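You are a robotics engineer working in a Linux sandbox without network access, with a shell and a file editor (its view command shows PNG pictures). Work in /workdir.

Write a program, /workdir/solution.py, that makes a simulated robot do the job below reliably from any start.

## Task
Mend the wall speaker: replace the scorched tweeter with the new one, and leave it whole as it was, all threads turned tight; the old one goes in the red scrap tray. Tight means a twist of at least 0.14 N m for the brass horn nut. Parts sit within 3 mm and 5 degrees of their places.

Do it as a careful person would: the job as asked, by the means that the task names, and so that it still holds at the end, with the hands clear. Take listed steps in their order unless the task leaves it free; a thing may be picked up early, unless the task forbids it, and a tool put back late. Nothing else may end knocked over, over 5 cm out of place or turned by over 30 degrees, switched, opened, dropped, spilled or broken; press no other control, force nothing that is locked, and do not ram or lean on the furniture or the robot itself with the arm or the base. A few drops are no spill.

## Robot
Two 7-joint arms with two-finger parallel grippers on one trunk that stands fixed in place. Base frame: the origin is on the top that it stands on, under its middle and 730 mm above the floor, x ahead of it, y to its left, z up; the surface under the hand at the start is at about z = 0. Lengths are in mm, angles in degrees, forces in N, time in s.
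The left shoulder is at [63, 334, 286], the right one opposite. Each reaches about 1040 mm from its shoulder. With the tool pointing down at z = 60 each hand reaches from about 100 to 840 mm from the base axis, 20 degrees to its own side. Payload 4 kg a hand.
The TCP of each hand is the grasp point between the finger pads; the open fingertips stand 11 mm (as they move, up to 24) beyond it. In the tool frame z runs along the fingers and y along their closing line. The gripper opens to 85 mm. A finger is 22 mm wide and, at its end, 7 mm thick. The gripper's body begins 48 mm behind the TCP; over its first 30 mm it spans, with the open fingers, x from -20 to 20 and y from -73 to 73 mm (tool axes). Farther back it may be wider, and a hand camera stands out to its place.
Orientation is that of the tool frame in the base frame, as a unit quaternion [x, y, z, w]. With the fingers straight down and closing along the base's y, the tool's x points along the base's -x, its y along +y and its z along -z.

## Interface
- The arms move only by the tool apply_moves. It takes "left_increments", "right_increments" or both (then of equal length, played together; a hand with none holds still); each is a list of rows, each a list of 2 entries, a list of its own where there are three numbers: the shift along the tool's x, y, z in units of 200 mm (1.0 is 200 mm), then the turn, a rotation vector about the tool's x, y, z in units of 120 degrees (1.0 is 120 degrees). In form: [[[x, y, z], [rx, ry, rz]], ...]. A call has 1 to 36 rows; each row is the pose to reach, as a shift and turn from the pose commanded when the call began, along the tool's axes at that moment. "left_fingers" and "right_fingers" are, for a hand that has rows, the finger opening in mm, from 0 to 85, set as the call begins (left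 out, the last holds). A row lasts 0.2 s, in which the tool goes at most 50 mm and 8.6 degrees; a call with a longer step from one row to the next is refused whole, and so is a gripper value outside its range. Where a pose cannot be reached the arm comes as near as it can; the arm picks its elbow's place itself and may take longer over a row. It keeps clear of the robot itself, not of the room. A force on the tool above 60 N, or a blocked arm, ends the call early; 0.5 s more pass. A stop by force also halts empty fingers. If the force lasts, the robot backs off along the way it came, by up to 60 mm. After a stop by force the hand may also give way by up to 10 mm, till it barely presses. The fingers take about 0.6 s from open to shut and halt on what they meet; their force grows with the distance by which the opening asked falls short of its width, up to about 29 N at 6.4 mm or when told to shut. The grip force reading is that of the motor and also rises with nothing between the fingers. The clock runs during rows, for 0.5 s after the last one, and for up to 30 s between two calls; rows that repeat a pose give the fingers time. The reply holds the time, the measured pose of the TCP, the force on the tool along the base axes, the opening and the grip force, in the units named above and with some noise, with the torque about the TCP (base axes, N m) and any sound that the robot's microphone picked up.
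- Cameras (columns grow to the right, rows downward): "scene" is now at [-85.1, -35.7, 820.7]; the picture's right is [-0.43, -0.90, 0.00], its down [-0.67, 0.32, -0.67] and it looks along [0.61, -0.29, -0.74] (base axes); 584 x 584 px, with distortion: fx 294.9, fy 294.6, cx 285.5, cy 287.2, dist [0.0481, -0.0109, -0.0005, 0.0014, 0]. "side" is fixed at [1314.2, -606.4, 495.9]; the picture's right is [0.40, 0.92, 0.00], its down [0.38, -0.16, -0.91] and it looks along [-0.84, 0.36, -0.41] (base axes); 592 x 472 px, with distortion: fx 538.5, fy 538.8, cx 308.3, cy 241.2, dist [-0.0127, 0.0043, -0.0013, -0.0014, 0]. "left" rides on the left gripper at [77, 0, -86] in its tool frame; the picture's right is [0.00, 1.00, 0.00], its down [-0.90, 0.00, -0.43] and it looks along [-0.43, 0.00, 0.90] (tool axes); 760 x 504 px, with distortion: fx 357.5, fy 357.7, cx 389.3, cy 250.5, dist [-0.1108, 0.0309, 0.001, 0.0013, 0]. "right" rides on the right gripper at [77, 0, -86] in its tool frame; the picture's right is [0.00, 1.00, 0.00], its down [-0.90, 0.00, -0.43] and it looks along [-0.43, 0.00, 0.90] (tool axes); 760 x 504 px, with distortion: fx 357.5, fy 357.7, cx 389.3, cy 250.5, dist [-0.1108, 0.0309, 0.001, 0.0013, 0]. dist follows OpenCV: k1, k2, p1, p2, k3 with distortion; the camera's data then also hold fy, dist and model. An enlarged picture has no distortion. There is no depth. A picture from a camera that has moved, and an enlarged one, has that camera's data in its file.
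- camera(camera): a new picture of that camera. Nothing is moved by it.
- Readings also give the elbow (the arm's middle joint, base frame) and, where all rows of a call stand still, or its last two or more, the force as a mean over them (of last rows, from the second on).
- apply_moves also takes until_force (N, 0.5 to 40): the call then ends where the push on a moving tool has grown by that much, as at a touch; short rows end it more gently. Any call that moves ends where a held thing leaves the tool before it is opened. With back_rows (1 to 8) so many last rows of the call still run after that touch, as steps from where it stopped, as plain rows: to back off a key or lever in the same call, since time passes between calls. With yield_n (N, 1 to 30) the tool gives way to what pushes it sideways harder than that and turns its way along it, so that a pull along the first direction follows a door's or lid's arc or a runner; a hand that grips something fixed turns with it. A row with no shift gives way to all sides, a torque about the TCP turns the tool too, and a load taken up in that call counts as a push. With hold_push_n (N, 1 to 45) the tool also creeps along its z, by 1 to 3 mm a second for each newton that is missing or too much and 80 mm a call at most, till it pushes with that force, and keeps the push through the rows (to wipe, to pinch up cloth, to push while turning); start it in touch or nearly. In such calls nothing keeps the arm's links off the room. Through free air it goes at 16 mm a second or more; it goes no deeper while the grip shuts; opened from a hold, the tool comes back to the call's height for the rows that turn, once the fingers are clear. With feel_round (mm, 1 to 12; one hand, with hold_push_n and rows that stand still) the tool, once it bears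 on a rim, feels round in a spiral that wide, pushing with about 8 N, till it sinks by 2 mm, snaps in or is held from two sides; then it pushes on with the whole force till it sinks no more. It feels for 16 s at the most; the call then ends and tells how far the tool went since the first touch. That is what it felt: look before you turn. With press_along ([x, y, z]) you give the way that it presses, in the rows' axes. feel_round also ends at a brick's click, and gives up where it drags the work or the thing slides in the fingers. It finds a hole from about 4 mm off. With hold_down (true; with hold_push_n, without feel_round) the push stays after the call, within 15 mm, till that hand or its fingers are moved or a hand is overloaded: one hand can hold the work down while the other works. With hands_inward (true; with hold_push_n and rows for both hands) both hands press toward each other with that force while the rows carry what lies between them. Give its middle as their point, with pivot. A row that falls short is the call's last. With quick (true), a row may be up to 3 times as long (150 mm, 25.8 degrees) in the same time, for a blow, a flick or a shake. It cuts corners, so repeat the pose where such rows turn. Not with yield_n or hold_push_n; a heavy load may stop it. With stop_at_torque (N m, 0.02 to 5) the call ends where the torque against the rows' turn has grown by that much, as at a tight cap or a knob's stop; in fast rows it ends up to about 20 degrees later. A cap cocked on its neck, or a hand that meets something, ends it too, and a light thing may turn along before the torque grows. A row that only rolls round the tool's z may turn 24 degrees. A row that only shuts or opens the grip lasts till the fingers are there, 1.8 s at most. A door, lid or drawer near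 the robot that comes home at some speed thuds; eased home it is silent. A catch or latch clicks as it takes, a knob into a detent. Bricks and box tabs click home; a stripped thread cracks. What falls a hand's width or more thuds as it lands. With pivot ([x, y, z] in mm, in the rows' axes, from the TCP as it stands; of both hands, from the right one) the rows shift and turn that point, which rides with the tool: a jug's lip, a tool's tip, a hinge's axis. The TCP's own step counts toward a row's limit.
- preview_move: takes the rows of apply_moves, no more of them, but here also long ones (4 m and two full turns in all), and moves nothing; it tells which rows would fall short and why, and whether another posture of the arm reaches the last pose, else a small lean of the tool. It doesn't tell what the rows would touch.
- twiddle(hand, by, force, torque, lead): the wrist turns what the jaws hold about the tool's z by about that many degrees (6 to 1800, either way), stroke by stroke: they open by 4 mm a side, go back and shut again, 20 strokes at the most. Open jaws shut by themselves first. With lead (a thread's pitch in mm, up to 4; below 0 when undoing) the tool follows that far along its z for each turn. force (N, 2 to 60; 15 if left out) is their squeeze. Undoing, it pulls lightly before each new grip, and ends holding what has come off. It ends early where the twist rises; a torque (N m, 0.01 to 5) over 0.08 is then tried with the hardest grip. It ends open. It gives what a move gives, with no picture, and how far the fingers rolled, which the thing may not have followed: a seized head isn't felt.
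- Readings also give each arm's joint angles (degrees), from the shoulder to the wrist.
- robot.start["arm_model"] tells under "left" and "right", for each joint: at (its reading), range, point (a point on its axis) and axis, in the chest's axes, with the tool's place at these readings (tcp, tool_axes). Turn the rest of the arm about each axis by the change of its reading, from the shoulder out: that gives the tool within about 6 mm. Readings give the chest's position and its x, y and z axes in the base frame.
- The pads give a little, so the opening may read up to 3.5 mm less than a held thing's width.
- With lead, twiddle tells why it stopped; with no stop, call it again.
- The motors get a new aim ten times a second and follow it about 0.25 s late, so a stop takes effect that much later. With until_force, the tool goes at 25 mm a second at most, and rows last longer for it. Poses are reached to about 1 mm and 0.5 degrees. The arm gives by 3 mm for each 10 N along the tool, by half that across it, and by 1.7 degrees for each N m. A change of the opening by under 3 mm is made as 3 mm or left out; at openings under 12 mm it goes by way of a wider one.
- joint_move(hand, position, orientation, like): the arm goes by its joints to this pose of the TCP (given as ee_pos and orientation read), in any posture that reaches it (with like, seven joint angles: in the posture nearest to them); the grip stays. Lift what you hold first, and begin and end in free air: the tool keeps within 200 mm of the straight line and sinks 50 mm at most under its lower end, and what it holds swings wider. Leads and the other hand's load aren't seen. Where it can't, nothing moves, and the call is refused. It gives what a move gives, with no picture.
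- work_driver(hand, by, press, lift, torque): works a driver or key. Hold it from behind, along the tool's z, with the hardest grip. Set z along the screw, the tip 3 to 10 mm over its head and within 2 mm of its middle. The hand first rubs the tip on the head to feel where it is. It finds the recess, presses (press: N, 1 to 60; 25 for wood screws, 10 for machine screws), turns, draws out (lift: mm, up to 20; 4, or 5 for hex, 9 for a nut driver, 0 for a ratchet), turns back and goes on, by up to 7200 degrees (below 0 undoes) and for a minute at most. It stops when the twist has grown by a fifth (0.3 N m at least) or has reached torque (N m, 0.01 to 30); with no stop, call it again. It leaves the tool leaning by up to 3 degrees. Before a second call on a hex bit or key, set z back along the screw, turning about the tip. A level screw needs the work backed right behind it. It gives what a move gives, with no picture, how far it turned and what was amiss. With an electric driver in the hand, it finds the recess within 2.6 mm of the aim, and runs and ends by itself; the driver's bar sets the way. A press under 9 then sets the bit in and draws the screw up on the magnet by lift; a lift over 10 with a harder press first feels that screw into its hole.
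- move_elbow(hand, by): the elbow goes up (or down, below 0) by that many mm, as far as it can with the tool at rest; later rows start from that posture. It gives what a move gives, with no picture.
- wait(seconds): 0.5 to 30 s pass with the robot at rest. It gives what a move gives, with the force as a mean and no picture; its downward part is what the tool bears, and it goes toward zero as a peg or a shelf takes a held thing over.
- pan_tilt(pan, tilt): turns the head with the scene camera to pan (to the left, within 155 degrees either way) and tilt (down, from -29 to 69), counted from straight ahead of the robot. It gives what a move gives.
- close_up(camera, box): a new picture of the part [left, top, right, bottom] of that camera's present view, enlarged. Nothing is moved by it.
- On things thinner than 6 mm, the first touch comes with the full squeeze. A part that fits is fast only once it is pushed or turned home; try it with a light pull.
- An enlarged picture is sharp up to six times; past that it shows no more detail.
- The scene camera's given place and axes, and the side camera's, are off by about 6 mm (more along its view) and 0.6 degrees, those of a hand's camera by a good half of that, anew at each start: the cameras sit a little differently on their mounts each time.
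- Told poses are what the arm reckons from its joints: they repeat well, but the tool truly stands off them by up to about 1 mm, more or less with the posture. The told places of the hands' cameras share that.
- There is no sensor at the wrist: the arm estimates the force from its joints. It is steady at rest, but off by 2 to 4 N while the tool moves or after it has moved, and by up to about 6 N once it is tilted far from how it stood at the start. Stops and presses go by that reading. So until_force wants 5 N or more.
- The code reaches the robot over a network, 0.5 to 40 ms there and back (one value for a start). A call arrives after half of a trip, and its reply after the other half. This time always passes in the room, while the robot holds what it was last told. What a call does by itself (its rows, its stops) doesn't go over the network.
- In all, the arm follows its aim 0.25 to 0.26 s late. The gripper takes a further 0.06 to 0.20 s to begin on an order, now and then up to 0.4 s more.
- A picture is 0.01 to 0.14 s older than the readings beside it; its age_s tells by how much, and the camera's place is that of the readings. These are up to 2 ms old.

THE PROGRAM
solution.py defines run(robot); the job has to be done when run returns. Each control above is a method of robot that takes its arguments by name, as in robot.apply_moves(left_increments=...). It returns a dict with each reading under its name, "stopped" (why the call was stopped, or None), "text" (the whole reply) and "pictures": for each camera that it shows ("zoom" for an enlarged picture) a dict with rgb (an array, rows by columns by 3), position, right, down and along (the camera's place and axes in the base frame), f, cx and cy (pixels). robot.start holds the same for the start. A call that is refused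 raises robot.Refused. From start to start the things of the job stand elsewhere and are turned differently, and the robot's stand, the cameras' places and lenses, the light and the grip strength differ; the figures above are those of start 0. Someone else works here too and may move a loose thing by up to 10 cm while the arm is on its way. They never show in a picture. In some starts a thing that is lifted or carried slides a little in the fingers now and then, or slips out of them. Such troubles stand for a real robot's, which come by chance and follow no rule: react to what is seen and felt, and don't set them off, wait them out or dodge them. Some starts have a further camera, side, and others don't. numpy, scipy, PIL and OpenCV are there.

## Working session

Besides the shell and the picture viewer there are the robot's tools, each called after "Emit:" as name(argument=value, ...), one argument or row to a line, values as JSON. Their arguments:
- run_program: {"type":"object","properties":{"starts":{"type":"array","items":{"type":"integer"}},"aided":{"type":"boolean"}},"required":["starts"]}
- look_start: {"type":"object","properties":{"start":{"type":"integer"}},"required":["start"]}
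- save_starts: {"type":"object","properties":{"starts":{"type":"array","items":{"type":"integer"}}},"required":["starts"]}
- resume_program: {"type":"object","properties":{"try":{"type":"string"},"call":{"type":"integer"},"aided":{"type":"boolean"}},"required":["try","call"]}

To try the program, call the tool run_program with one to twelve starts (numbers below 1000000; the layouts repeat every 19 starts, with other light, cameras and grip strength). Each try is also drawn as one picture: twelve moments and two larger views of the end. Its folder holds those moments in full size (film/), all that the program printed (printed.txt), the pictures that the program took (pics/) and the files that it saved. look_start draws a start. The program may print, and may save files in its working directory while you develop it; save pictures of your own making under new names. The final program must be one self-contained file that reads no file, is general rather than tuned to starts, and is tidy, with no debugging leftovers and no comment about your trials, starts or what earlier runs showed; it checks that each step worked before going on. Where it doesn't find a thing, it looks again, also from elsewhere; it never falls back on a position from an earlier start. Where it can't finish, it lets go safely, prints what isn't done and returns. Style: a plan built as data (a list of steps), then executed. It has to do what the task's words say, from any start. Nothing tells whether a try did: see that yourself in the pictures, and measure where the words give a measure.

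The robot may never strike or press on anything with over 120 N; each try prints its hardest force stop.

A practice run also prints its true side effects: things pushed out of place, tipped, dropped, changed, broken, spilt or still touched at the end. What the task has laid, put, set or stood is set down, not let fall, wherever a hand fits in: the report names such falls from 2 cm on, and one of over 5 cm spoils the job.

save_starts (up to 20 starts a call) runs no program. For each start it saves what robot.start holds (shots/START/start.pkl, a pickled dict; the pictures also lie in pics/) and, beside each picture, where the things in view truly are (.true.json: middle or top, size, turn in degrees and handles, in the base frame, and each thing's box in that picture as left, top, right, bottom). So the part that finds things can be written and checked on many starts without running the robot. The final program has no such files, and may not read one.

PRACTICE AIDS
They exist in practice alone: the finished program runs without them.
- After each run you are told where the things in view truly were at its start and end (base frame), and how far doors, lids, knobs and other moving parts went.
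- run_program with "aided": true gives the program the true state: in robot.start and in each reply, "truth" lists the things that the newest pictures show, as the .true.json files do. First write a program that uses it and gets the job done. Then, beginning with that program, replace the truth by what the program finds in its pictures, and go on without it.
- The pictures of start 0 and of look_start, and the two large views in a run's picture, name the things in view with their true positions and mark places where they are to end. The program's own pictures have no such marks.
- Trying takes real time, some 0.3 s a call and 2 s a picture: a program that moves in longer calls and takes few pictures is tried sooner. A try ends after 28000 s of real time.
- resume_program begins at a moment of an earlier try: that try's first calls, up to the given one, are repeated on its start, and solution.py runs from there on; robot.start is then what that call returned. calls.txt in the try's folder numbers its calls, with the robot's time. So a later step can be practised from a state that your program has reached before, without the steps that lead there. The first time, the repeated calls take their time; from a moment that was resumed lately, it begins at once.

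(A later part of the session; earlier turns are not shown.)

```bash
cd /workdir; cut -c1-200 runs/016_start0/log.txt | head -150
```

```text
> clear_the_way
  c1 t3 apply r [406.0 -477.2 425.3 y-179.9 t-0.7 0.2] o85.2 F [-0.6, 1.1, -1.6] q3 37 q7 -150 {'yield_n': 3}  
  c2 t4 apply r [406.0 -477.4 425.3 y179.5 t-1.4 0.3] o85.2 F [-0.2, 0.6, -1.7] q3 37 q7 -150   
  c3 t15 apply l [429.8 230.8 366.5 y180.0 t-0.1 0.0] o85.2 F [-0.8, -1.8, 1.2] q3 -6 q7 164 {'until_force': 15}  
> survey
  c4 t24 joint r [579.9 -353.0 390.2 y-2.6 t0.1 0.3] o85.2 F [-0.4, 0.3, 0.1] q3 0 q7 0   
  c5 t25 apply r [579.9 -353.0 390.2 y-2.6 t0.1 0.3] o85.2 F [-0.3, 0.3, 0.0] q3 0 q7 0 {'right_fingers': 85.0}  
  c6 PIC 1 zoom 1.0
      fit speaker p1 [614.5 -409.1 8.9 y134.9 t0.0 0.0] d [-2.41  4.41 -1.14] [0.   0.   2.95] sup 0.98 164 free 111001
      fit speaker p1 [422.7 161.2 22.1 y-46.6 t0.0 0.0] d [ 3.17  5.92 12.06] [0.   0.   1.44] sup 0.21 8 free 111001
      fit speaker p1 [305.6 205.8 -8.9 y151.3 t0.0 0.0] d [ 52.53 -13.82 -18.91] [0.   0.   1.34] sup 0.16 21 free 111001
      fit speaker p1 [391.4 206.1 -15.5 y134.9 t0.0 0.0] d [ 10.63 -56.85 -25.49] [  0.     0.   -15.11] sup 0.09 12 free 111001
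      fit speaker p1 [453.7 98.5 84.2 y124.5 t0.0 0.0] d [-115.72   10.65   74.24] [ 0.    0.   -7.54] sup 0.11 23 free 111001
      fit speaker p1 [687.3 -372.0 -13.0 y45.0 t0.0 0.0] d [ -0.63  -4.75 -22.96] [ 0.    0.   -2.95] sup 0.24 51 free 111001
  c7 t30 apply r [-19.9 0.2 289.8 y-89.9 t-0.0 -0.3] o85.2 F [-0.3, -0.1, -1.3] q3 -9 q7 51   
  c8 PIC 2 zoom 1.0
  c9 t33 apply r [20.6 0.8 210.6 y-25.0 t0.0 -0.2] o85.2 F [0.3, 0.1, -0.2] q3 -24 q7 105   
  c10 PIC 3 zoom 1.0
  c11 t41 joint r [-49.6 0.0 209.6 y-179.9 t0.2 -0.2] o85.2 F [0.6, 0.0, -0.1] q3 1 q7 -33   
  c12 t42 apply r [-49.6 0.0 209.8 y-179.9 t0.2 -0.2] o85.2 F [0.7, 0.0, -0.1] q3 1 q7 -33   
  c13 PIC 4 zoom 1.0
  c14 t48 joint r [0.0 -0.3 209.7 y90.1 t0.0 -0.1] o85.2 F [0.2, 0.6, -0.9] q3 0 q7 -126   
  c15 t49 apply r [0.0 -0.3 209.6 y90.1 t0.0 -0.1] o85.2 F [0.2, 0.7, -1.0] q3 0 q7 -126   
  c16 PIC 5 zoom 1.0
  c17 t58 joint r [-19.9 0.1 210.1 y-90.3 t-0.1 0.2] o85.2 F [-0.2, -1.2, -0.9] q3 -1 q7 53   
  c18 t60 apply r [-19.9 0.1 210.1 y-90.3 t-0.1 0.2] o85.2 F [-0.1, -1.0, -0.9] q3 -1 q7 53   
  c19 PIC 6 zoom 1.0
      fit speaker p2 [2.8 -2.6 10.0 y0.1 t0.0 0.0] d [ 2.79 -2.58  0.  ] [0.   0.   0.06] sup 0.97 1005 free 110001
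      fit tray p2 [242.8 50.4 10.0 y0.0 t0.0 0.0] d [-4.13  0.8   0.  ] [ 0.    0.   -2.95] sup 0.86 94 free 110001
      fit new tweeter p2 [170.8 167.9 10.0 y-135.0 t0.0 0.0] d [-8.71 -7.11  0.  ] [0. 0. 0.] sup 0.29 42 free 110001
      fit new tweeter p2 [-227.7 168.2 10.0 y-135.0 t0.0 0.0] d [-13.62  -2.58   0.  ] [0. 0. 0.] sup 0.33 39 free 110001
      fit new tweeter p2 [-150.4 171.2 10.0 y-135.0 t0.0 0.0] d [-5.84  1.96  0.  ] [0. 0. 0.] sup 0.17 34 free 110001
      fit new tweeter p2 [397.0 274.9 10.0 y-135.0 t0.0 0.0] d [-7.3  -0.94  0.  ] [0. 0. 0.] sup 0.05 11 free 110001
      fit new tweeter p2 [-118.0 -145.2 10.0 y-135.0 t0.0 0.0] d [1.42 1.16 0.  ] [0. 0. 0.] sup 0.90 62 free 110001
      fit new tweeter p2 [179.3 484.1 10.0 y-135.0 t0.0 0.0] d [-13.23 -17.74   0.  ] [0. 0. 0.] sup 0.19 43 free 110001
     mount [-0.2  -4.62 -0.77] balance [0.99 0.99 1.02] speaker [ 614.39 -405.35   10.  ] bias [-0.42 -0.15 -0.16]
> bring_near new tweeter
> best_grasp new tweeter
      (390.0109537835416, 10, 76)
> lay_aside new tweeter
> approach new tweeter
> best_grasp new tweeter
      (390.0109537835416, 10, 76)
  c20 t64 apply r [-113.2 -126.1 144.9 y-105.0 t10.0 0.1] o76.3 F [-0.1, 1.1, -1.8] q3 0 q7 38 {'right_fingers': 76.0}  
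  c21 PIC 7 zoom 1.0
      fit new tweeter p7 [-117.7 -145.0 10.0 y-135.0 t0.0 0.0] d [-0.38  0.04  0.  ] [0. 0. 0.] sup 0.95 188 free 110001
  c22 t66 apply r [-115.6 -136.9 78.0 y-105.0 t10.0 0.1] o76.1 F [0.1, -0.1, -0.2] q3 0 q7 39   
  c23 PIC 8 zoom 1.0
      fit new tweeter p8 [-117.6 -144.6 10.0 y-135.0 t0.0 0.0] d [-0.3  -0.26  0.  ] [0. 0. 0.] sup 0.87 153 free 110001
  c24 t67 apply r [-115.6 -136.7 75.9 y-105.0 t10.0 0.1] o76.1 F [0.0, -0.3, -0.1] q3 0 q7 39   
  c25 t70 apply r [-117.2 -142.1 45.7 y-105.0 t10.0 0.1] o76.1 F [0.4, 1.2, -1.0] q3 0 q7 39 {'until_force': 6}  
  c26 PIC 9 zoom 1.0
      fit new tweeter p9 [-117.7 -144.7 10.0 y-135.0 t0.0 0.0] d [ 0.09 -0.04  0.  ] [0. 0. 0.] sup 0.88 145 free 110001
> close_on new tweeter
  c27 t72 apply r [-117.2 -142.1 46.3 y-105.0 t10.0 -0.1] o51.6 F [0.5, 1.2, -0.9] q3 0 q7 39 {'right_fingers': 0.0}  
> note_grip
  c28 PIC 10 zoom 1.6
      fit new tweeter p10 [-117.9 -144.8 10.0 y-15.0 t-0.0 -0.0] d [-0.17 -0.15 -0.  ] [0. 0. 0.] sup 0.84 117 free 110001
      fit new tweeter p10 [-118.0 -144.8 10.3 y-15.0 t-0.3 0.0] d [-0.08 -0.11  0.25] [0.01 0.26 0.  ] sup 0.86 121 free 111111
     grip [-3.51 -0.13 36.4 ] lean 10.1 seen [-3.36 -0.06 36.17]
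  c29 t74 apply r [-117.2 -141.7 57.9 y-105.0 t10.0 0.1] o51.6 F [0.2, 0.1, -3.3] q3 0 q7 38 {'until_force': 8}  
> free_spot new tweeter
      [158.4 -67.9 10.0 y-30.0 t0.0 0.0]
> put
  c30 t78 apply r [-117.3 -141.9 180.0 y-105.0 t10.1 0.1] o51.6 F [-0.5, -1.2, -2.2] q3 0 q7 36   
  c31 t82 apply r [159.2 -64.6 180.0 y-120.0 t10.3 0.1] o51.6 F [0.1, -0.6, -2.1] q3 4 q7 9   
  c32 t84 apply r [160.1 -65.2 61.4 y-120.0 t10.2 -0.0] o51.6 F [-0.5, 0.5, -2.4] q3 2 q7 11   
> check_grip
  c33 PIC 11 zoom 1.6
      fit new tweeter p11 [158.5 -67.7 25.7 y-29.9 t0.0 -0.2] d [ 0.14 -0.05  0.2 ] [-0.03 -0.25 -0.  ] sup 0.88 123 free 111111
     grip [-3.51 -0.13 36.4 ] lean 10.1 seen [-3.36 -0.06 36.17]
  c34 t85 apply r [159.6 -65.0 54.9 y-120.0 t10.2 -0.0] o51.6 F [-0.7, -0.3, -2.8] q3 2 q7 11   
  c35 t86 apply r [159.7 -64.7 46.6 y-120.0 t10.2 -0.0] o51.6 F [-0.7, -0.1, -0.6] q3 2 q7 11 {'until_force': 5} STOP stopped in row 6 (right hand): the force on the tool changed by as much as was ask
  c36 t87 apply r [159.7 -64.5 46.6 y-120.0 t10.2 -0.0] o51.6 F [-1.0, -0.4, -0.6] q3 2 q7 11 {'until_force': 5} STOP stopped in row 3 (right hand): the force on the tool changed by as much as was ask
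> release
  c37 t89 apply r [159.7 -64.5 46.5 y-120.0 t10.2 -0.0] o66.7 F [-0.5, -0.3, -1.0] q3 2 q7 11 {'right_fingers': 66.0}  
  c38 t90 apply r [162.1 -60.3 76.0 y-119.9 t10.2 -0.0] o66.7 F [0.6, 0.2, -0.6] q3 2 q7 11   
  c39 t91 apply r [166.4 -53.4 120.3 y-120.0 t10.2 -0.0] o66.7 F [0.4, 1.0, -1.3] q3 3 q7 10   
  c40 PIC 12 zoom 1.0
      fit new tweeter p12 [158.9 -67.3 10.0 y-30.0 t0.0 0.0] d [0.16 0.78 0.  ] [ 0.  0. -0.] sup 0.87 161 free 110001
> lay_aside guard
> approach guard
> best_grasp guard
      (45.01095378354161, 0, 69)
  c41 t94 apply r [-0.6 -0.4 235.7 y-90.1 t-0.1 -0.0] o69.6 F [-0.2, 0.0, -0.4] q3 -3 q7 51 {'right_fingers': 69.0}  
  c42 PIC 13 zoom 1.0
      fit speaker p13 [-0.1 0.3 10.0 y0.0 t0.0 0.0] d [-0.05  0.26  0.  ] [0.   0.   0.03] sup 1.00 238 free 110001
  c43 t95 apply r [0.1 -0.8 167.8 y-90.1 t-0.1 -0.0] o69.6 F [-0.1, 0.7, -0.4] q3 -3 q7 51   
  c44 PIC 14 zoom 1.0
      fit speaker p14 [0.1 -0.1 10.0 y-0.0 t0.0 0.0] d [ 0.12 -0.08  0.  ] [ 0.    0.   -0.01] sup 1.00 205 free 110001
  c45 t96 apply r [-0.3 -0.7 165.3 y-90.1 t-0.1 -0.0] o69.6 F [0.0, 1.0, -0.4] q3 -3 q7 51   
  c46 t98 apply r [-0.7 0.3 165.4 y-90.1 t0.0 -0.1] o69.6 F [-0.1, 1.4, -0.3] q3 -3 q7 51   
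  c47 t99 apply r [0.8 -0.2 165.7 y-90.1 t-0.1 -0.0] o69.6 F [-0.4, 0.9, -0.7] q3 -3 q7 51   
  c48 t100 apply r [-0.7 0.2 165.6 y-90.1 t-0.1 -0.0] o69.6 F [-0.4, 1.0, -0.9] q3 -3 q7 51   
  c49 t103 apply r [0.0 0.3 135.6 y-90.1 t-0.1 -0.0] o69.6 F [-0.3, 0.6, 0.0] q3 -3 q7 51 {'until_force': 6}  
  c50 PIC 15 zoom 1.0
      fit speaker p15 [-0.2 -0.0 10.0 y-0.0 t0.0 0.0] d [-0.2  -0.04  0.  ] [ 0.  0. -0.] sup 0.86 133 free 110001
> close_on guard
  c51 t104 apply r [-0.2 0.3 136.1 y-90.1 t-0.1 0.1] o54.0 F [-0.2, 0.6, -0.3] q3 -3 q7 51 {'right_fingers': 0.0}  
> note_grip
  c52 PIC 16 zoom 1.0
      fit guard p16 [-0.1 0.0 61.0 y0.0 t-0.0 -0.0] d [-0.06  0.05  0.  ] [ 0.   -0.    0.01] sup 0.96 182 free 110001
      fit guard p16 [-0.1 0.1 61.4 y-0.0 t-0.0 0.0] d [-0.    0.04  0.4 ] [ 0.05  0.   -0.01] sup 0.96 178 free 111111
     grip [ 0.24 -0.14 75.09] lean 0.0 seen [ 0.2  -0.13 74.69]
  c53 t106 apply r [-0.1 -0.4 153.2 y-90.1 t-0.1 0.1] o54.0 F [-0.4, 0.9, -1.2] q3 -3 q7 50 {'until_force': 8}  heard: pop
> free_spot guard
      [158.4 -90.6 10.0 y0.0 t0.0 0.0]
> put
  c54 t111 apply r [0.2 0.1 210.2 y-90.1 t-0.1 0.1] o54.0 F [-0.3, -1.2, -0.7] q3 -3 q7 51   
  c55 t113 apply r [157.8 -90.5 210.2 y-90.1 t-0.1 0.1] o54.0 F [-0.3, -1.0, -1.2] q3 -5 q7 31   
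  c56 t115 apply r [158.0 -90.0 99.5 y-90.1 t-0.1 -0.0] o54.0 F [-0.5, 1.0, -1.0] q3 -3 q7 31   
> check_grip
  c57 PIC 17 zoom 1.0
      fit guard p17 [158.3 -90.1 24.8 y-0.0 t0.0 0.1] d [ 0.05  0.05 -0.05] [ 0.02 -0.03 -0.02] sup 0.92 170 free 111111
     grip [ 0.24 -0.14 75.09] lean 0.0 seen [ 0.2  -0.13 74.69]
  c58 t116 apply r [158.0 -89.9 92.8 y-90.1 t-0.1 -0.0] o54.0 F [0.1, 0.4, -0.6] q3 -3 q7 31   
  c59 t118 apply r [158.2 -89.8 84.8 y-90.1 t-0.1 -0.0] o54.0 F [-0.3, 0.1, 1.2] q3 -3 q7 31 {'until_force': 5} STOP stopped in row 6 (right hand): the force on the tool changed by as much as was aske
  c60 t119 apply r [158.1 -89.9 84.8 y-90.1 t-0.1 -0.0] o54.0 F [-0.5, 0.0, 1.6] q3 -3 q7 31 {'until_force': 5} STOP stopped in row 3 (right hand): the force on the tool changed by as much as was aske
> release
  c61 t120 apply r [158.2 -90.0 84.8 y-90.1 t-0.1 -0.0] o68.9 F [-0.1, 0.0, 0.1] q3 -3 q7 31 {'right_fingers': 68.0}  
  c62 t121 apply r [158.0 -90.0 115.2 y-90.1 t-0.0 0.1] o68.9 F [0.2, 1.2, -0.9] q3 -3 q7 31   
  c63 t123 apply r [158.3 -89.8 160.0 y-90.1 t0.0 0.0] o68.9 F [0.5, 0.3, -1.6] q3 -4 q7 31   
  c64 PIC 18 zoom 1.0
      fit guard p18 [158.6 -90.5 10.0 y-0.1 t0.0 0.0] d [0.22 0.06 0.  ] [ 0.    0.   -0.07] sup 0.99 180 free 110001
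> lay_aside first nut
> approach first nut
> best_grasp first nut
      (45.0248316160109, 0, 36.5)
  c65 t125 apply r [0.4 -48.0 233.6 y-90.1 t-0.1 -0.0] o36.7 F [0.6, 0.4, -1.0] q3 -3 q7 47 {'right_fingers': 36.5}  
  c66 PIC 19 zoom 1.0
      fit speaker p19 [0.2 0.4 10.0 y0.0 t0.0 0.0] d [0.22 0.43 0.  ] [0.   0.   0.04] sup 1.00 208 free 110001
  c67 t127 apply r [0.1 -47.9 165.3 y-90.1 t-0.1 -0.0] o36.7 F [0.3, -0.2, -0.4] q3 -3 q7 47   
  c68 PIC 20 zoom 1.0
      fit speaker p20 [-0.2 -0.2 10.0 y0.0 t0.0 0.0] d [-0.16 -0.16  0.  ] [0.   0.   0.03] sup 1.00 145 free 110001
  c69 t128 apply r [0.1 -47.9 163.7 y-90.2 t-0.1 -0.0] o36.7 F [0.3, 0.3, -0.1] q3 -3 q7 47   
  c70 t131 apply r [-0.0 -48.0 133.5 y-90.2 t-0.1 -0.0] o36.7 F [-0.3, 1.1, -0.9] q3 -3 q7 47 {'until_force': 6}  
  c71 PIC 21 zoom 1.0
      fit speaker p21 [-0.1 -0.1 10.0 y-0.0 t0.0 0.0] d [-0.08 -0.09  0.  ] [ 0.    0.   -0.03] sup 0.91 108 free 110001
  c72 t201 twidd r [-0.1 -47.7 136.7 y-90.5 t-0.1 -0.1] o32.4 F [0.3, 0.0, -0.6] q3 -7 q7 45 {'by': -720, 'lead': -1.0, 'force': 20}  fingers rolled: -720.0
  c73 t272 twidd r [-0.1 -47.9 139.0 y-90.4 t-0.5 0.0] o32.4 F [0.2, -0.4, 0.3] q3 -8 q7 44 {'by': -720, 'lead': -1.0, 'force': 20}  fingers rolled: -720.0
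  c74 t343 twidd r [0.1 -48.5 141.4 y-90.4 t-0.6 0.2] o32.4 F [-0.1, -0.6, -0.8] q3 -8 q7 43 {'by': -720, 'lead': -1.0, 'force': 20}  fingers rolled: -720.0
  c75 t351 twidd r [0.2 -48.1 146.4 y39.5 t0.1 -0.6] o21.6 F [0.8, 0.2, -1.2] q3 -38 q7 158 {'by': -720, 'lead': -1.0, 'force': 20} STOP it has come off its thread and is still held fingers rolled: -1
> close_on first nut
  c76 t352 apply r [0.3 -48.1 146.2 y39.5 t0.1 -0.6] o21.6 F [0.7, 0.4, -1.2] q3 -38 q7 158 {'right_fingers': 0.0}  
> note_grip
  c77 PIC 22 zoom 2.3
      fit first nut p22 [0.4 -47.7 110.4 y129.5 t0.0 0.0] d [ 0.22 -0.48  0.  ] [-0. -0.  0.] sup 0.82 36 free 110001
      fit first nut p22 [-0.5 -48.2 109.5 y129.5 t0.4 1.0] d [ 0.14  1.07 -0.91] [ 0.99 -0.43 -0.  ] sup 0.89 40 free 111111
     grip [ 0.59  0.02 35.79] lean 0.6 seen [-0.49 -0.11 36.71]
  c78 t355 apply r [-0.2 -48.9 167.7 y39.5 t0.1 -0.6] o21.6 F [0.4, -0.1, -1.1] q3 -39 q7 159 {'until_force': 8}  
```

```bash
cd /workdir && ls && wc -l src/* dev/* && cat dev/build.sh && cat src/a_model.py
```

```text
__pycache__
dev
pics
runs
shots
solution.py
src
start0
  277 src/a_model.py
  216 src/b_vision.py
  136 src/c_arm.py
  501 src/d_job.py
    3 dev/build.sh
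   40 dev/cal.py
   15 dev/cal2.py
   14 dev/cl.py
   51 dev/debug.py
   43 dev/geo.py
   91 dev/lib0.py
    8 dev/mont.py
   26 dev/scan.py
   10 dev/t1.py
   49 dev/v0.py
   34 dev/vt.py
   29 dev/vt2.py
 1543 total
cd /workdir; cat src/a_model.py src/b_vision.py src/c_arm.py src/d_job.py > solution.py
if [ "$1" != final ]; then cat dev/debug.py >> solution.py; fi
python -m py_compile solution.py
"""Replace the scorched tweeter of a wall speaker.

Every thing of the job is modelled as a few coloured blocks and drums. The models serve to find
the things in the pictures of the hand camera, to measure how a part sits in the fingers and to
keep the hand clear of its surroundings. Lengths are in mm, angles in degrees; a pose is a
4 x 4 matrix in the base frame.
"""
import math
from collections import namedtuple

import cv2
import numpy as np
from scipy import ndimage
from scipy.optimize import least_squares
from scipy.spatial.transform import Rotation


class Trouble(Exception):
    """A step went wrong, and may be tried again."""


# ---------------------------------------------------------------------------------------- poses

inv = np.linalg.inv
norm = np.linalg.norm


def pose(at=(0, 0, 0), turn=(0, 0, 0)):
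    """The pose with this position and this rotation vector."""
    result = np.eye(4)
    result[:3, :3] = Rotation.from_rotvec(np.array(turn, float), degrees=True).as_matrix()
    result[:3, 3] = at
    return result


def frame(at, axes):
    result = pose(at)
    result[:3, :3] = Rotation.from_matrix(axes).as_matrix()
    return result


def shift(x=0.0, y=0.0, z=0.0):
    return pose((x, y, z))


def spin(x=0.0, y=0.0, z=0.0):
    return pose(turn=(x, y, z))


def carried(by, points):
    return np.asarray(points, float) @ by[:3, :3].T + by[:3, 3]


def turn_of(matrix):
    return Rotation.from_matrix(matrix[:3, :3]).as_rotvec(degrees=True)


def heading(vector):
    return math.degrees(math.atan2(vector[1], vector[0]))


def wrapped(angle, period=360):
    return (angle + period / 2) % period - period / 2


def angle_between(a, b):
    return math.degrees(math.acos(np.clip(a @ b, -1, 1)))


def between(start, goal, share):
    """The pose that lies this share of the way from start to goal."""
    step = inv(start) @ goal
    return start @ pose(share * step[:3, 3], share * turn_of(step))


def aimed(point, yaw, tilt=0, back=0):
    """The tool pointing down at a point from `back` away, with its x along the heading `yaw`
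    and its fingers tilted that way by `tilt`."""
    return shift(*point) @ spin(z=yaw) @ spin(x=180) @ spin(y=tilt) @ shift(z=-back)


def unit(vectors):
    return vectors / np.maximum(norm(vectors, axis=-1, keepdims=True), 1e-9)


# --------------------------------------------------------------------------------------- shapes

MAT_LEVEL = 10.0
GREEN, WHITE, SILVER, GREY = (82, 104, 95), (200, 200, 200), (230, 235, 245), (100, 102, 108)
DARK, RED, BROWN, WOOD = (46, 46, 50), (170, 48, 46), (100, 58, 30), (195, 162, 120)
BRASS, YELLOW, CREAM = (180, 140, 42), (188, 162, 74), (215, 215, 205)
PALETTE = (GREEN, WHITE, SILVER, GREY, DARK, RED, BROWN, WOOD, BRASS, YELLOW, CREAM)
VAGUE = (np.nan,) * 3
NO_EDGES, TOP_EDGES, ALL_EDGES = range(3)

Solid = namedtuple("Solid", "colour middle half round bore edges")


def block(colour, x, y, z, edges=ALL_EDGES):
    """A box; a single number for x or y means that far to either side."""
    spans = np.array([(-s, s) if np.isscalar(s) else sorted(s) for s in (x, y, z)], float)
    return Solid(colour, spans.mean(1), np.ptp(spans, axis=1) / 2, False, 0, edges)


def drum(colour, radius, z, at=(0, 0), bore=0, edges=ALL_EDGES):
    half = np.array([radius, radius, (z[1] - z[0]) / 2])
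    return Solid(colour, np.array([*at, np.mean(z)]), half, True, bore, edges)


def outline(solid, spacing):
    """Points along the edges of a solid, each followed by the direction of its edge."""
    rows = []
    levels = (1, -1) if solid.edges != TOP_EDGES else (1,)
    if solid.round:
        for radius in filter(None, (solid.half[0], solid.bore)):
            for t in np.linspace(0, 2 * np.pi, max(14, int(6.3 * radius / spacing)), False):
                c, s = math.cos(t), math.sin(t)
                rows += [(radius * c, radius * s, k * solid.half[2], -s, c, 0) for k in levels]
    else:
        for axis in (0, 1, 2)[:1 + len(levels)]:
            count = math.ceil(2 * solid.half[axis] / spacing)
            for t in (2 * np.arange(count) + 1) / count - 1:
                for signs in ((1, 1), (1, -1), (-1, 1), (-1, -1)):
                    point = np.insert(np.array(signs, float), axis, t)
                    if axis == 2 or point[2] in levels:
                        rows.append((*point * solid.half, *np.eye(3)[axis]))
    return np.array(rows) + (*solid.middle, 0, 0, 0)


class Shape:
    """Solids about an origin under their middle. `face` is the height of what shows from above,
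    `period` the turn after which the shape looks the same (0 if it is round), `width` its size
    between the fingers and `grip` the height of the TCP when it is held."""

    def __init__(self, solids, face=0, period=0, width=0, grip=0, spacing=3):
        self.solids, self.face, self.period = solids, face, period
        self.width, self.grip = width, grip
        self.points = np.vstack([outline(s._replace(edges=ALL_EDGES), 8)[:, :3] for s in solids])
        traced = [outline(s, spacing) for s in solids if s.edges != NO_EDGES]
        self.edges = np.vstack(traced) if traced else None
        self.radius = norm(self.points[:, :2], axis=1).max()
        self.height = self.points[:, 2].max()


def tweeter(flange, dome):
    return Shape([drum(DARK, 19.5, (0, 16)), drum(flange, 25.8, (16, 28)),
                  drum(DARK, 14.7, (28, 33)), drum(dome, 12, (33, 34.5), edges=TOP_EDGES),
                  drum(dome, 6, (34.5, 38), edges=NO_EDGES)],
                 face=28, width=52, grip=38, spacing=2)


SIDES = (-1, 1)
WOOFER = (-120, 0)
SPEAKER = Shape(
    [block(VAGUE, (-193, 57), 85, (0, 48), NO_EDGES), block(WHITE, (-193, 57), 85, (48, 60), TOP_EDGES),
     drum(DARK, 61.15, (60, 62.3), WOOFER, 56, TOP_EDGES), drum(DARK, 57, (59, 60), WOOFER, 0, NO_EDGES),
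     drum(YELLOW, 45, (59, 59.5), WOOFER, 0, TOP_EDGES), drum(DARK, 14, (59, 60), WOOFER, 0, NO_EDGES)]
    + [drum(DARK, 3.7, (59, 60), (18 * i, 70.3 * j), 0, TOP_EDGES) for i in SIDES for j in SIDES]
    + [drum(VAGUE, 3, (60, 101), (0, 48 * j), 0, NO_EDGES) for j in SIDES],
    face=60, period=360, spacing=6)
TRAY_FLOOR = 4
TRAY = Shape(
    [block(RED, 57, 47, (3, TRAY_FLOOR), NO_EDGES)]
    + [block(RED, (56 * i, 59 * i), 45, (3, 31)) for i in SIDES]
    + [block(RED, 55, (46 * j, 49 * j), (3, 31)) for j in SIDES],
    face=25, period=180, spacing=5)
GUARD = Shape(
    [block(DARK, 26.7, 75.8, (66.8, 72.7)), block(GREY, 21.4, 68, (72.7, 74.3), NO_EDGES),
     block(GREY, 16, 68, (72.7, 74.3), TOP_EDGES)]
    + [block(DARK, 24, (65.5 * j, 75.5 * j), (9, 66.8)) for j in SIDES]
    + [drum(DARK, 3, (0, 9), (18 * i, 70.3 * j), 0, NO_EDGES) for i in SIDES for j in SIDES],
    face=73, period=180, width=54, grip=75)
PLATE = Shape(
    [block(DARK, 27, 59, (23, 28)), drum(DARK, 25.6, (28, 39), edges=NO_EDGES),
     drum(VAGUE, 16, (38, 39), edges=NO_EDGES)]
    + [block(DARK, 27, (37 * j, 59 * j), (0, 23)) for j in SIDES],
    face=28, period=180, width=54, grip=38)
NUT = Shape(
    [drum(BRASS, 7.5, (0, 11), edges=NO_EDGES), drum(BRASS, 10.55, (11, 23)),
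     drum(DARK, 3.2, (22, 23.4), edges=TOP_EDGES)],
    face=23, width=21.5, grip=36, spacing=1.2)
RING = Shape([drum(RED, 25.8, (0, 11), bore=16)], face=11, width=52, grip=21, spacing=2)

# `seat` is where a part's origin lies in the speaker's frame once it is fitted, `entry` how far
# above that it first meets its hole or stud.
Part = namedtuple("Part", "shape seat entry")
PARTS = {
    "guard": Part(GUARD, (0, 0, 51), 9),
    "first nut": Part(NUT, (0, -48, 88), 13),
    "second nut": Part(NUT, (0, 48, 88), 13),
    "horn plate": Part(PLATE, (0, 0, 60), 41),
    "spacer ring": Part(RING, (0, 0, 72), 10),
    "old tweeter": Part(tweeter(BROWN, DARK), (0, 0, 44), 16),
    "new tweeter": Part(tweeter(SILVER, CREAM), (0, 0, 44), 16),
}


def fingertip(opening):
    """How far the fingertips stand beyond the TCP."""
    return 24 - 13 * (opening / 85) ** 2


def hand_shape(opening):
    """The gripper and its camera in the tool frame."""
    gap, tip = opening / 2, fingertip(opening)
    boxes = [(40, 55, (-200, -66)), ((55, 102), 30, (-130, -72))]
    for j in SIDES:
        boxes += [(11, (j * gap, j * (gap + 7)), (tip - 40, tip)),
                  (11, (j * gap, j * (gap + 14)), (tip - 40, tip - 10)),
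                  (15, (j * gap, j * (gap + 30)), (-48, tip - 36)),
                  (20, (j * (gap + 8), j * (62 + gap / 4)), (-78, -40))]
    return Shape([block(VAGUE, *box, NO_EDGES) for box in boxes])


class Body:
    """A shape at a pose."""

    def __init__(self, shape, place=None):
        self.shape, self.pose = shape, place

    @property
    def points(self):
        return carried(self.pose, self.shape.points)

    def distance(self, points):
        """From each point to the surface; below zero inside."""
        local = carried(inv(self.pose), points)
        nearest = np.full(len(points), np.inf)
        for solid in self.shape.solids:
            beyond = abs(local - solid.middle) - solid.half
            if solid.round:
                beyond[:, 0] = norm((local - solid.middle)[:, :2], axis=1) - solid.half[0]
                beyond = beyond[:, ::2]
            gap = norm(np.maximum(beyond, 0), axis=1) + np.minimum(beyond.max(1), 0)
            nearest = np.minimum(nearest, gap)
        return nearest


def through_circle(start, rays, radius):
    """Where rays enter and leave an upright cylinder about the origin."""
    a = (rays[:, :2] ** 2).sum(1)
    b = rays[:, :2] @ start[:2]
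    square = b * b - a * (start[:2] @ start[:2] - radius ** 2)
    root = np.sqrt(np.maximum(square, 0))
    return np.where(square > 0, (-b - root) / a, np.inf), (-b + root) / a


def cast(eye, targets, bodies):
    """How far the rays from the eye through the targets go, the colour that they meet and how
    well it is lit. Of two solids with much the same surface the later one shows."""
    depth, light = np.full(len(targets), np.inf), np.ones(len(targets))
    colour = np.tile(np.array(GREEN, float), (len(targets), 1))
    for body in bodies:
        rays = unit(targets - eye) @ body.pose[:3, :3] + 1e-9
        for solid in body.shape.solids:
            start = carried(inv(body.pose), eye) - solid.middle
            near = (-np.sign(rays) * solid.half - start) / rays
            far = (np.sign(rays) * solid.half - start) / rays
            enter, leave = near.max(1), far.min(1)
            normal = -np.sign(rays) * (near == enter[:, None])
            if solid.round:
                wall, out = through_circle(start, rays, solid.half[0])
                enter, leave = np.maximum(wall, near[:, 2]), np.minimum(out, far[:, 2])
                outward = np.ones(len(rays))
                if solid.bore:
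                    into, across = through_circle(start, rays, solid.bore)
                    hollow = (into <= enter) & (enter <= across)
                    enter, outward = np.where(hollow, across, enter), np.where(hollow, -1, 1)
                radial = unit((start + np.minimum(enter, 1e6)[:, None] * rays) * (1, 1, 0))
                normal = np.where((enter > near[:, 2])[:, None], radial * outward[:, None],
                                  -np.sign(rays) * (0, 0, 1))
            hit = (0 < enter) & (enter < leave) & (enter < depth + 0.9)
            depth[hit], colour[hit] = enter[hit], solid.colour
            light[hit] = 0.6 + 0.4 * np.maximum(normal[hit] @ body.pose[2, :3], 0)
    return depth, colour, light
```

```bash
cd /workdir && cat src/b_vision.py
```

```text
# --------------------------------------------------------------------------------------- vision

NOMINAL_MOUNT = shift(77, 0, -86.2) @ spin(y=-25.5) @ spin(z=90)
# Brightness, green against purple and red against blue; shadows change the first most.
OPPONENT = np.array([[0.12, 0.12, 0.12], [-0.5, 1, -0.5], [0.6, 0, -0.6]], np.float32)

# How freely a fit may shift and turn a body along and about its own x, y and z.
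ON_MAT = (30, 30, 0, 0, 0, 15)
IN_FINGERS = (1, 10, 10, 12, 0.7, 0.7)
ANY_WAY = (10, 10, 10, 10, 10, 10)
FIXED = (0,) * 6

Match = namedtuple("Match", "keep target normal found telling")
Fit = namedtuple("Fit", "pose support seen mount")


class Shot:
    """A picture of the hand camera, with the tool's pose and the camera's place on the tool."""

    def __init__(self, picture, mount, balance, opening):
        self.rgb = (picture["rgb"] * balance).astype(np.float32)
        self.focal = np.array([picture["f"], picture.get("fy", picture["f"])])
        self.centre = np.array([picture["cx"], picture["cy"]]) - 0.5
        self.lens = np.array(picture.get("dist", np.zeros(5)), float)
        self.zoom = max(1.0, self.focal[0] / 500)
        self.tones = cv2.GaussianBlur(self.rgb, (0, 0), 0.8 * self.zoom) @ OPPONENT.T
        axes = np.column_stack([picture[k] for k in ("right", "down", "along")])
        self.tool = frame(picture["position"], axes) @ inv(NOMINAL_MOUNT)
        self.mount = mount
        self.hand = Body(hand_shape(opening), self.tool)

    @property
    def eye(self):
        return (self.tool @ self.mount)[:3, 3]

    def pixels(self, points, mount=None):
        local = carried(inv(self.tool @ (self.mount if mount is None else mount)), points)
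        x, y = np.clip(local[:, :2] / np.maximum(local[:, 2:], 1e-3), -2, 2).T
        k1, k2, p1, p2, _ = self.lens
        rr = x * x + y * y
        radial = 1 + k1 * rr + k2 * rr * rr
        bent = np.column_stack([x * radial + 2 * p1 * x * y + p2 * (rr + 2 * x * x),
                                y * radial + 2 * p2 * x * y + p1 * (rr + 2 * y * y)])
        return bent * self.focal + self.centre

    def shows(self, pixels):
        return ((pixels > 5) & (pixels < np.array(self.rgb.shape[1::-1]) - 6)).all(1)

    def likeness(self, colours, grid):
        """For each colour, how well it fits what is seen at a grid of points: 1 where no colour
        of the palette fits better."""
        where = self.pixels(grid.reshape(-1, 3)).reshape(*grid.shape[:2], 2).astype(np.float32)
        seen = hue(cv2.remap(cv2.GaussianBlur(self.rgb, (0, 0), 1), where, None, cv2.INTER_LINEAR))
        shown = self.shows(where.reshape(-1, 2)).reshape(grid.shape[:2])
        misfit = {colour: ((seen - hue(colour)) ** 2).sum(2) for colour in PALETTE}
        least = np.min(list(misfit.values()), axis=0)
        return [shown * np.exp((least - misfit[colour]) / 0.025) for colour in colours]


def hue(rgb):
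    """A colour in terms that change little with the light."""
    red, green, blue = np.moveaxis(np.log(np.asarray(rgb, np.float32) + 12), -1, 0)
    return np.stack([red - green, 0.6 * (blue - green), 0.18 * green], axis=-1)


def level_grid(middle, reach, cell, z):
    steps = np.arange(-round(reach / cell), round(reach / cell) + 1) * cell
    x, y = np.meshgrid(middle[0] + steps, middle[1] + steps)
    return np.dstack([x, y, np.full_like(x, z, dtype=float)])


def find_edges(shot, body, others, reach):
    """Look across each edge of the body that should show, up to `reach` pixels to either side,
    for the change of colour that belongs there. Either face of a crease may be the brighter."""
    points = carried(body.pose, body.shape.edges[:, :3])
    along = body.shape.edges[:, 3:] @ body.pose[:3, :3].T
    distance = norm(points - shot.eye, axis=1)
    aside = unit(np.cross(along, points - shot.eye))
    aside *= (1.3 * shot.zoom * distance / shot.focal[0])[:, None]
    depth, colour, light = (np.split(result, 3) for result in cast(
        shot.eye, np.vstack([points, points + aside, points - aside]), [*others, body, shot.hand]))
    change = colour[1] * light[1][:, None] - colour[2] * light[2][:, None]
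    change = np.nan_to_num(change) @ OPPONENT.T
    crease = (colour[1] == colour[2]).all(1)
    pixels = shot.pixels(points)
    keep = (depth[0] > distance - 1.5) & shot.shows(pixels)
    keep &= norm(change, axis=1) > np.where(crease, 4, 12)
    if not keep.any():
        return Match(keep, pixels[keep], pixels[keep], keep[keep], keep[keep])
    points, pixels, change, crease = points[keep], pixels[keep], change[keep], crease[keep]
    normal = unit(shot.pixels(points + 0.1 * along[keep]) - pixels) @ ((0, 1), (-1, 0))
    normal *= np.sign(((shot.pixels(points + aside[keep]) - pixels) * normal).sum(1))[:, None]

    steps = np.arange(-2 * reach - 4, 2 * reach + 5) * shot.zoom / 2
    lines = (pixels[:, None] + normal[:, None] * steps[:, None]).astype(np.float32)
    profile = cv2.remap(shot.tones, lines, None, cv2.INTER_CUBIC, borderMode=cv2.BORDER_REPLICATE)
    slope, steps = profile[:, 4:] - profile[:, :-4], steps[3:-3]
    strength = np.einsum("nkc,nc->nk", slope, unit(change))
    strength[crease] = abs(strength[crease])
    likeness = np.clip(strength / (norm(slope, axis=2) + 1e-6), 0, 1)
    before, middle, after = strength[:, :-2], strength[:, 1:-1], strength[:, 2:]
    merit = np.where((middle >= before) & (middle > after), np.sqrt(np.maximum(middle, 0)), 0)
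    merit *= likeness[:, 1:-1] ** 2 * np.exp(-0.5 * (steps / (reach * shot.zoom)) ** 2)
    best = np.arange(len(pixels)), merit.argmax(1)
    a, b, c = before[best], middle[best], after[best]
    offset = steps[best[1]] + shot.zoom / 4 * (a - c) / np.minimum(a - 2 * b + c, -1e-6)
    found = (merit[best] > 0) & (b > np.maximum(2.5, 0.06 * norm(change, axis=1)))
    return Match(keep, pixels + normal * offset[:, None], normal, found, ~crease)


def fit(shots, body, others, freedom, reaches=(12, 8, 5, 3, 2), mount_freedom=FIXED):
    """Move a body (and, given the freedom, the camera's mount) till its edges lie on those in
    the pictures. `support` is the share of them that do so in the end, `seen` their number."""
    pivot = shift(z=body.shape.face)
    scale = np.array([*freedom, *mount_freedom], float)
    if not body.shape.period:
        scale[5] = 0
    free = scale > 0
    mount = shots[0].mount

    def poses(values):
        change = np.zeros(12)
        change[free] = values * scale[free]
        return (body.pose @ pivot @ pose(change[:3], change[3:6]) @ inv(pivot),
                mount @ pose(change[6:9], change[9:]))

    def misses(values):
        place, camera = poses(values)
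        return np.concatenate([
            ((shot.pixels(carried(place, body.shape.edges[match.keep, :3]), camera) - match.target)
             * match.normal).sum(1)[match.found] / shot.zoom
            for shot, match in zip(shots, matches)])

    values = np.zeros(free.sum())
    for reach in reaches:
        place, camera = poses(values)
        for shot in shots:
            shot.mount = camera
        matches = [find_edges(shot, Body(body.shape, place), others, reach) for shot in shots]
        values = least_squares(lambda v: np.r_[misses(v), v], values, loss="cauchy",
                               f_scale=max(0.5, reach / 5), max_nfev=12).x
    place, camera = poses(values)
    telling = np.concatenate([match.telling[match.found] for match in matches])
    seen = int((abs(misses(values)[telling]) < 1.3).sum())
    return Fit(place, seen / max(1, sum(match.telling.sum() for match in matches)), seen, camera)


def sure(found, shape):
    return found.support > 0.55 and found.seen > 0.1 * len(shape.edges)


def candidates(shot, shape, level, others, count=6):
    """The poses, standing at this level, at which the picture looks most like the shape: its
    colours inside its outline, and its rim's colour not outside."""
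    cell = float(np.clip(shape.radius / 20, 1.5, 4))
    below = shot.eye[2] - level - shape.face
    grid = level_grid(shot.eye, min(1.6 * below, 600), cell, level + shape.face)
    colours = list({solid.colour for solid in shape.solids} & set(PALETTE))
    coarse = grid[::3, ::3].reshape(-1, 3)
    hidden = cast(shot.eye, coarse, [*others, shot.hand])[0] < norm(coarse - shot.eye, axis=1)
    hidden = hidden.reshape(grid[::3, ::3].shape[:2]).repeat(3, 0).repeat(3, 1)[:len(grid), :len(grid)]
    views = [view * ~hidden for view in shot.likeness(colours, grid)]
    patch = level_grid((0, 0), shape.radius + 4 * cell, cell, shape.face)
    best, best_yaw = np.zeros(grid.shape[:2]), np.zeros(grid.shape[:2])
    for yaw in range(0, shape.period or 1, 6):
        depth, seen, _ = cast(np.array([0, 0, 1e5]), patch.reshape(-1, 3), [Body(shape, spin(z=yaw))])
        inside = np.isfinite(depth).reshape(patch.shape[:2])
        areas = [(seen == colour).all(1).reshape(inside.shape) for colour in colours]
        rim = inside & ~ndimage.binary_erosion(inside)
        around = ndimage.binary_dilation(inside, iterations=3) & ~inside
        score = sum(cv2.filter2D(view, -1, area / np.sum(areas) - around * area[rim].mean() / around.sum(),
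                                 borderType=cv2.BORDER_CONSTANT) for view, area in zip(views, areas))
        best_yaw[score > best] = yaw
        best = np.maximum(best, score)
    peaks = np.argwhere((best > 0.2) & (best == ndimage.maximum_filter(best, 9)))
    peaks = sorted(map(tuple, peaks), key=lambda peak: -best[peak])[:count]
    return [pose((*grid[peak][:2], level), (0, 0, best_yaw[peak])) for peak in peaks]


class Mat:
    """The mat's outline, and what stands on it besides the known bodies."""

    CELL, REACH = 4.0, 640

    def __init__(self, shots, middle, bodies):
        grid = level_grid(middle, self.REACH, self.CELL, MAT_LEVEL)
        self.points = grid.reshape(-1, 3)
        green = np.any([shot.likeness([GREEN], grid)[0] > 0.9 for shot in shots], axis=0)
        patches, _ = ndimage.label(ndimage.binary_opening(green, iterations=2))
        sizes = np.bincount(patches.ravel())[1:]
        green = np.isin(patches, 1 + np.flatnonzero(sizes > 0.2 * sizes.max(initial=0)))
        if not green.any():
            raise Trouble("no mat is in sight")
        corners = cv2.convexHull(np.argwhere(green)[:, ::-1].astype(np.int32))
        whole = cv2.fillConvexPoly(np.zeros(green.shape, np.uint8), corners, 1) > 0
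        known = np.min([body.distance(self.points) for body in bodies], axis=0) < 25
        strange = ndimage.binary_opening(whole & ~green & ~known.reshape(green.shape), iterations=3)
        self.to_border, self.to_strange = self.depth_in(whole), self.depth_in(~strange)

    def depth_in(self, area):
        return self.CELL * (ndimage.distance_transform_edt(area) - ndimage.distance_transform_edt(~area))

    def read(self, chart, points):
        cells = (points[:, :2] - self.points[0, :2]) / self.CELL
        return ndimage.map_coordinates(chart, cells.T[::-1], order=1, mode="nearest")

    def margin(self, points):
        """How far the points stay inside the mat's border."""
        return self.read(self.to_border, points).min()

    def distance(self, points):
        """From each point to the strange things, taken to rise steeply from a low foot."""
        gap = self.read(self.to_strange, points)
        return np.maximum(gap, (points[:, 2] - MAT_LEVEL - 35 + 2 * gap) / math.sqrt(5))
```

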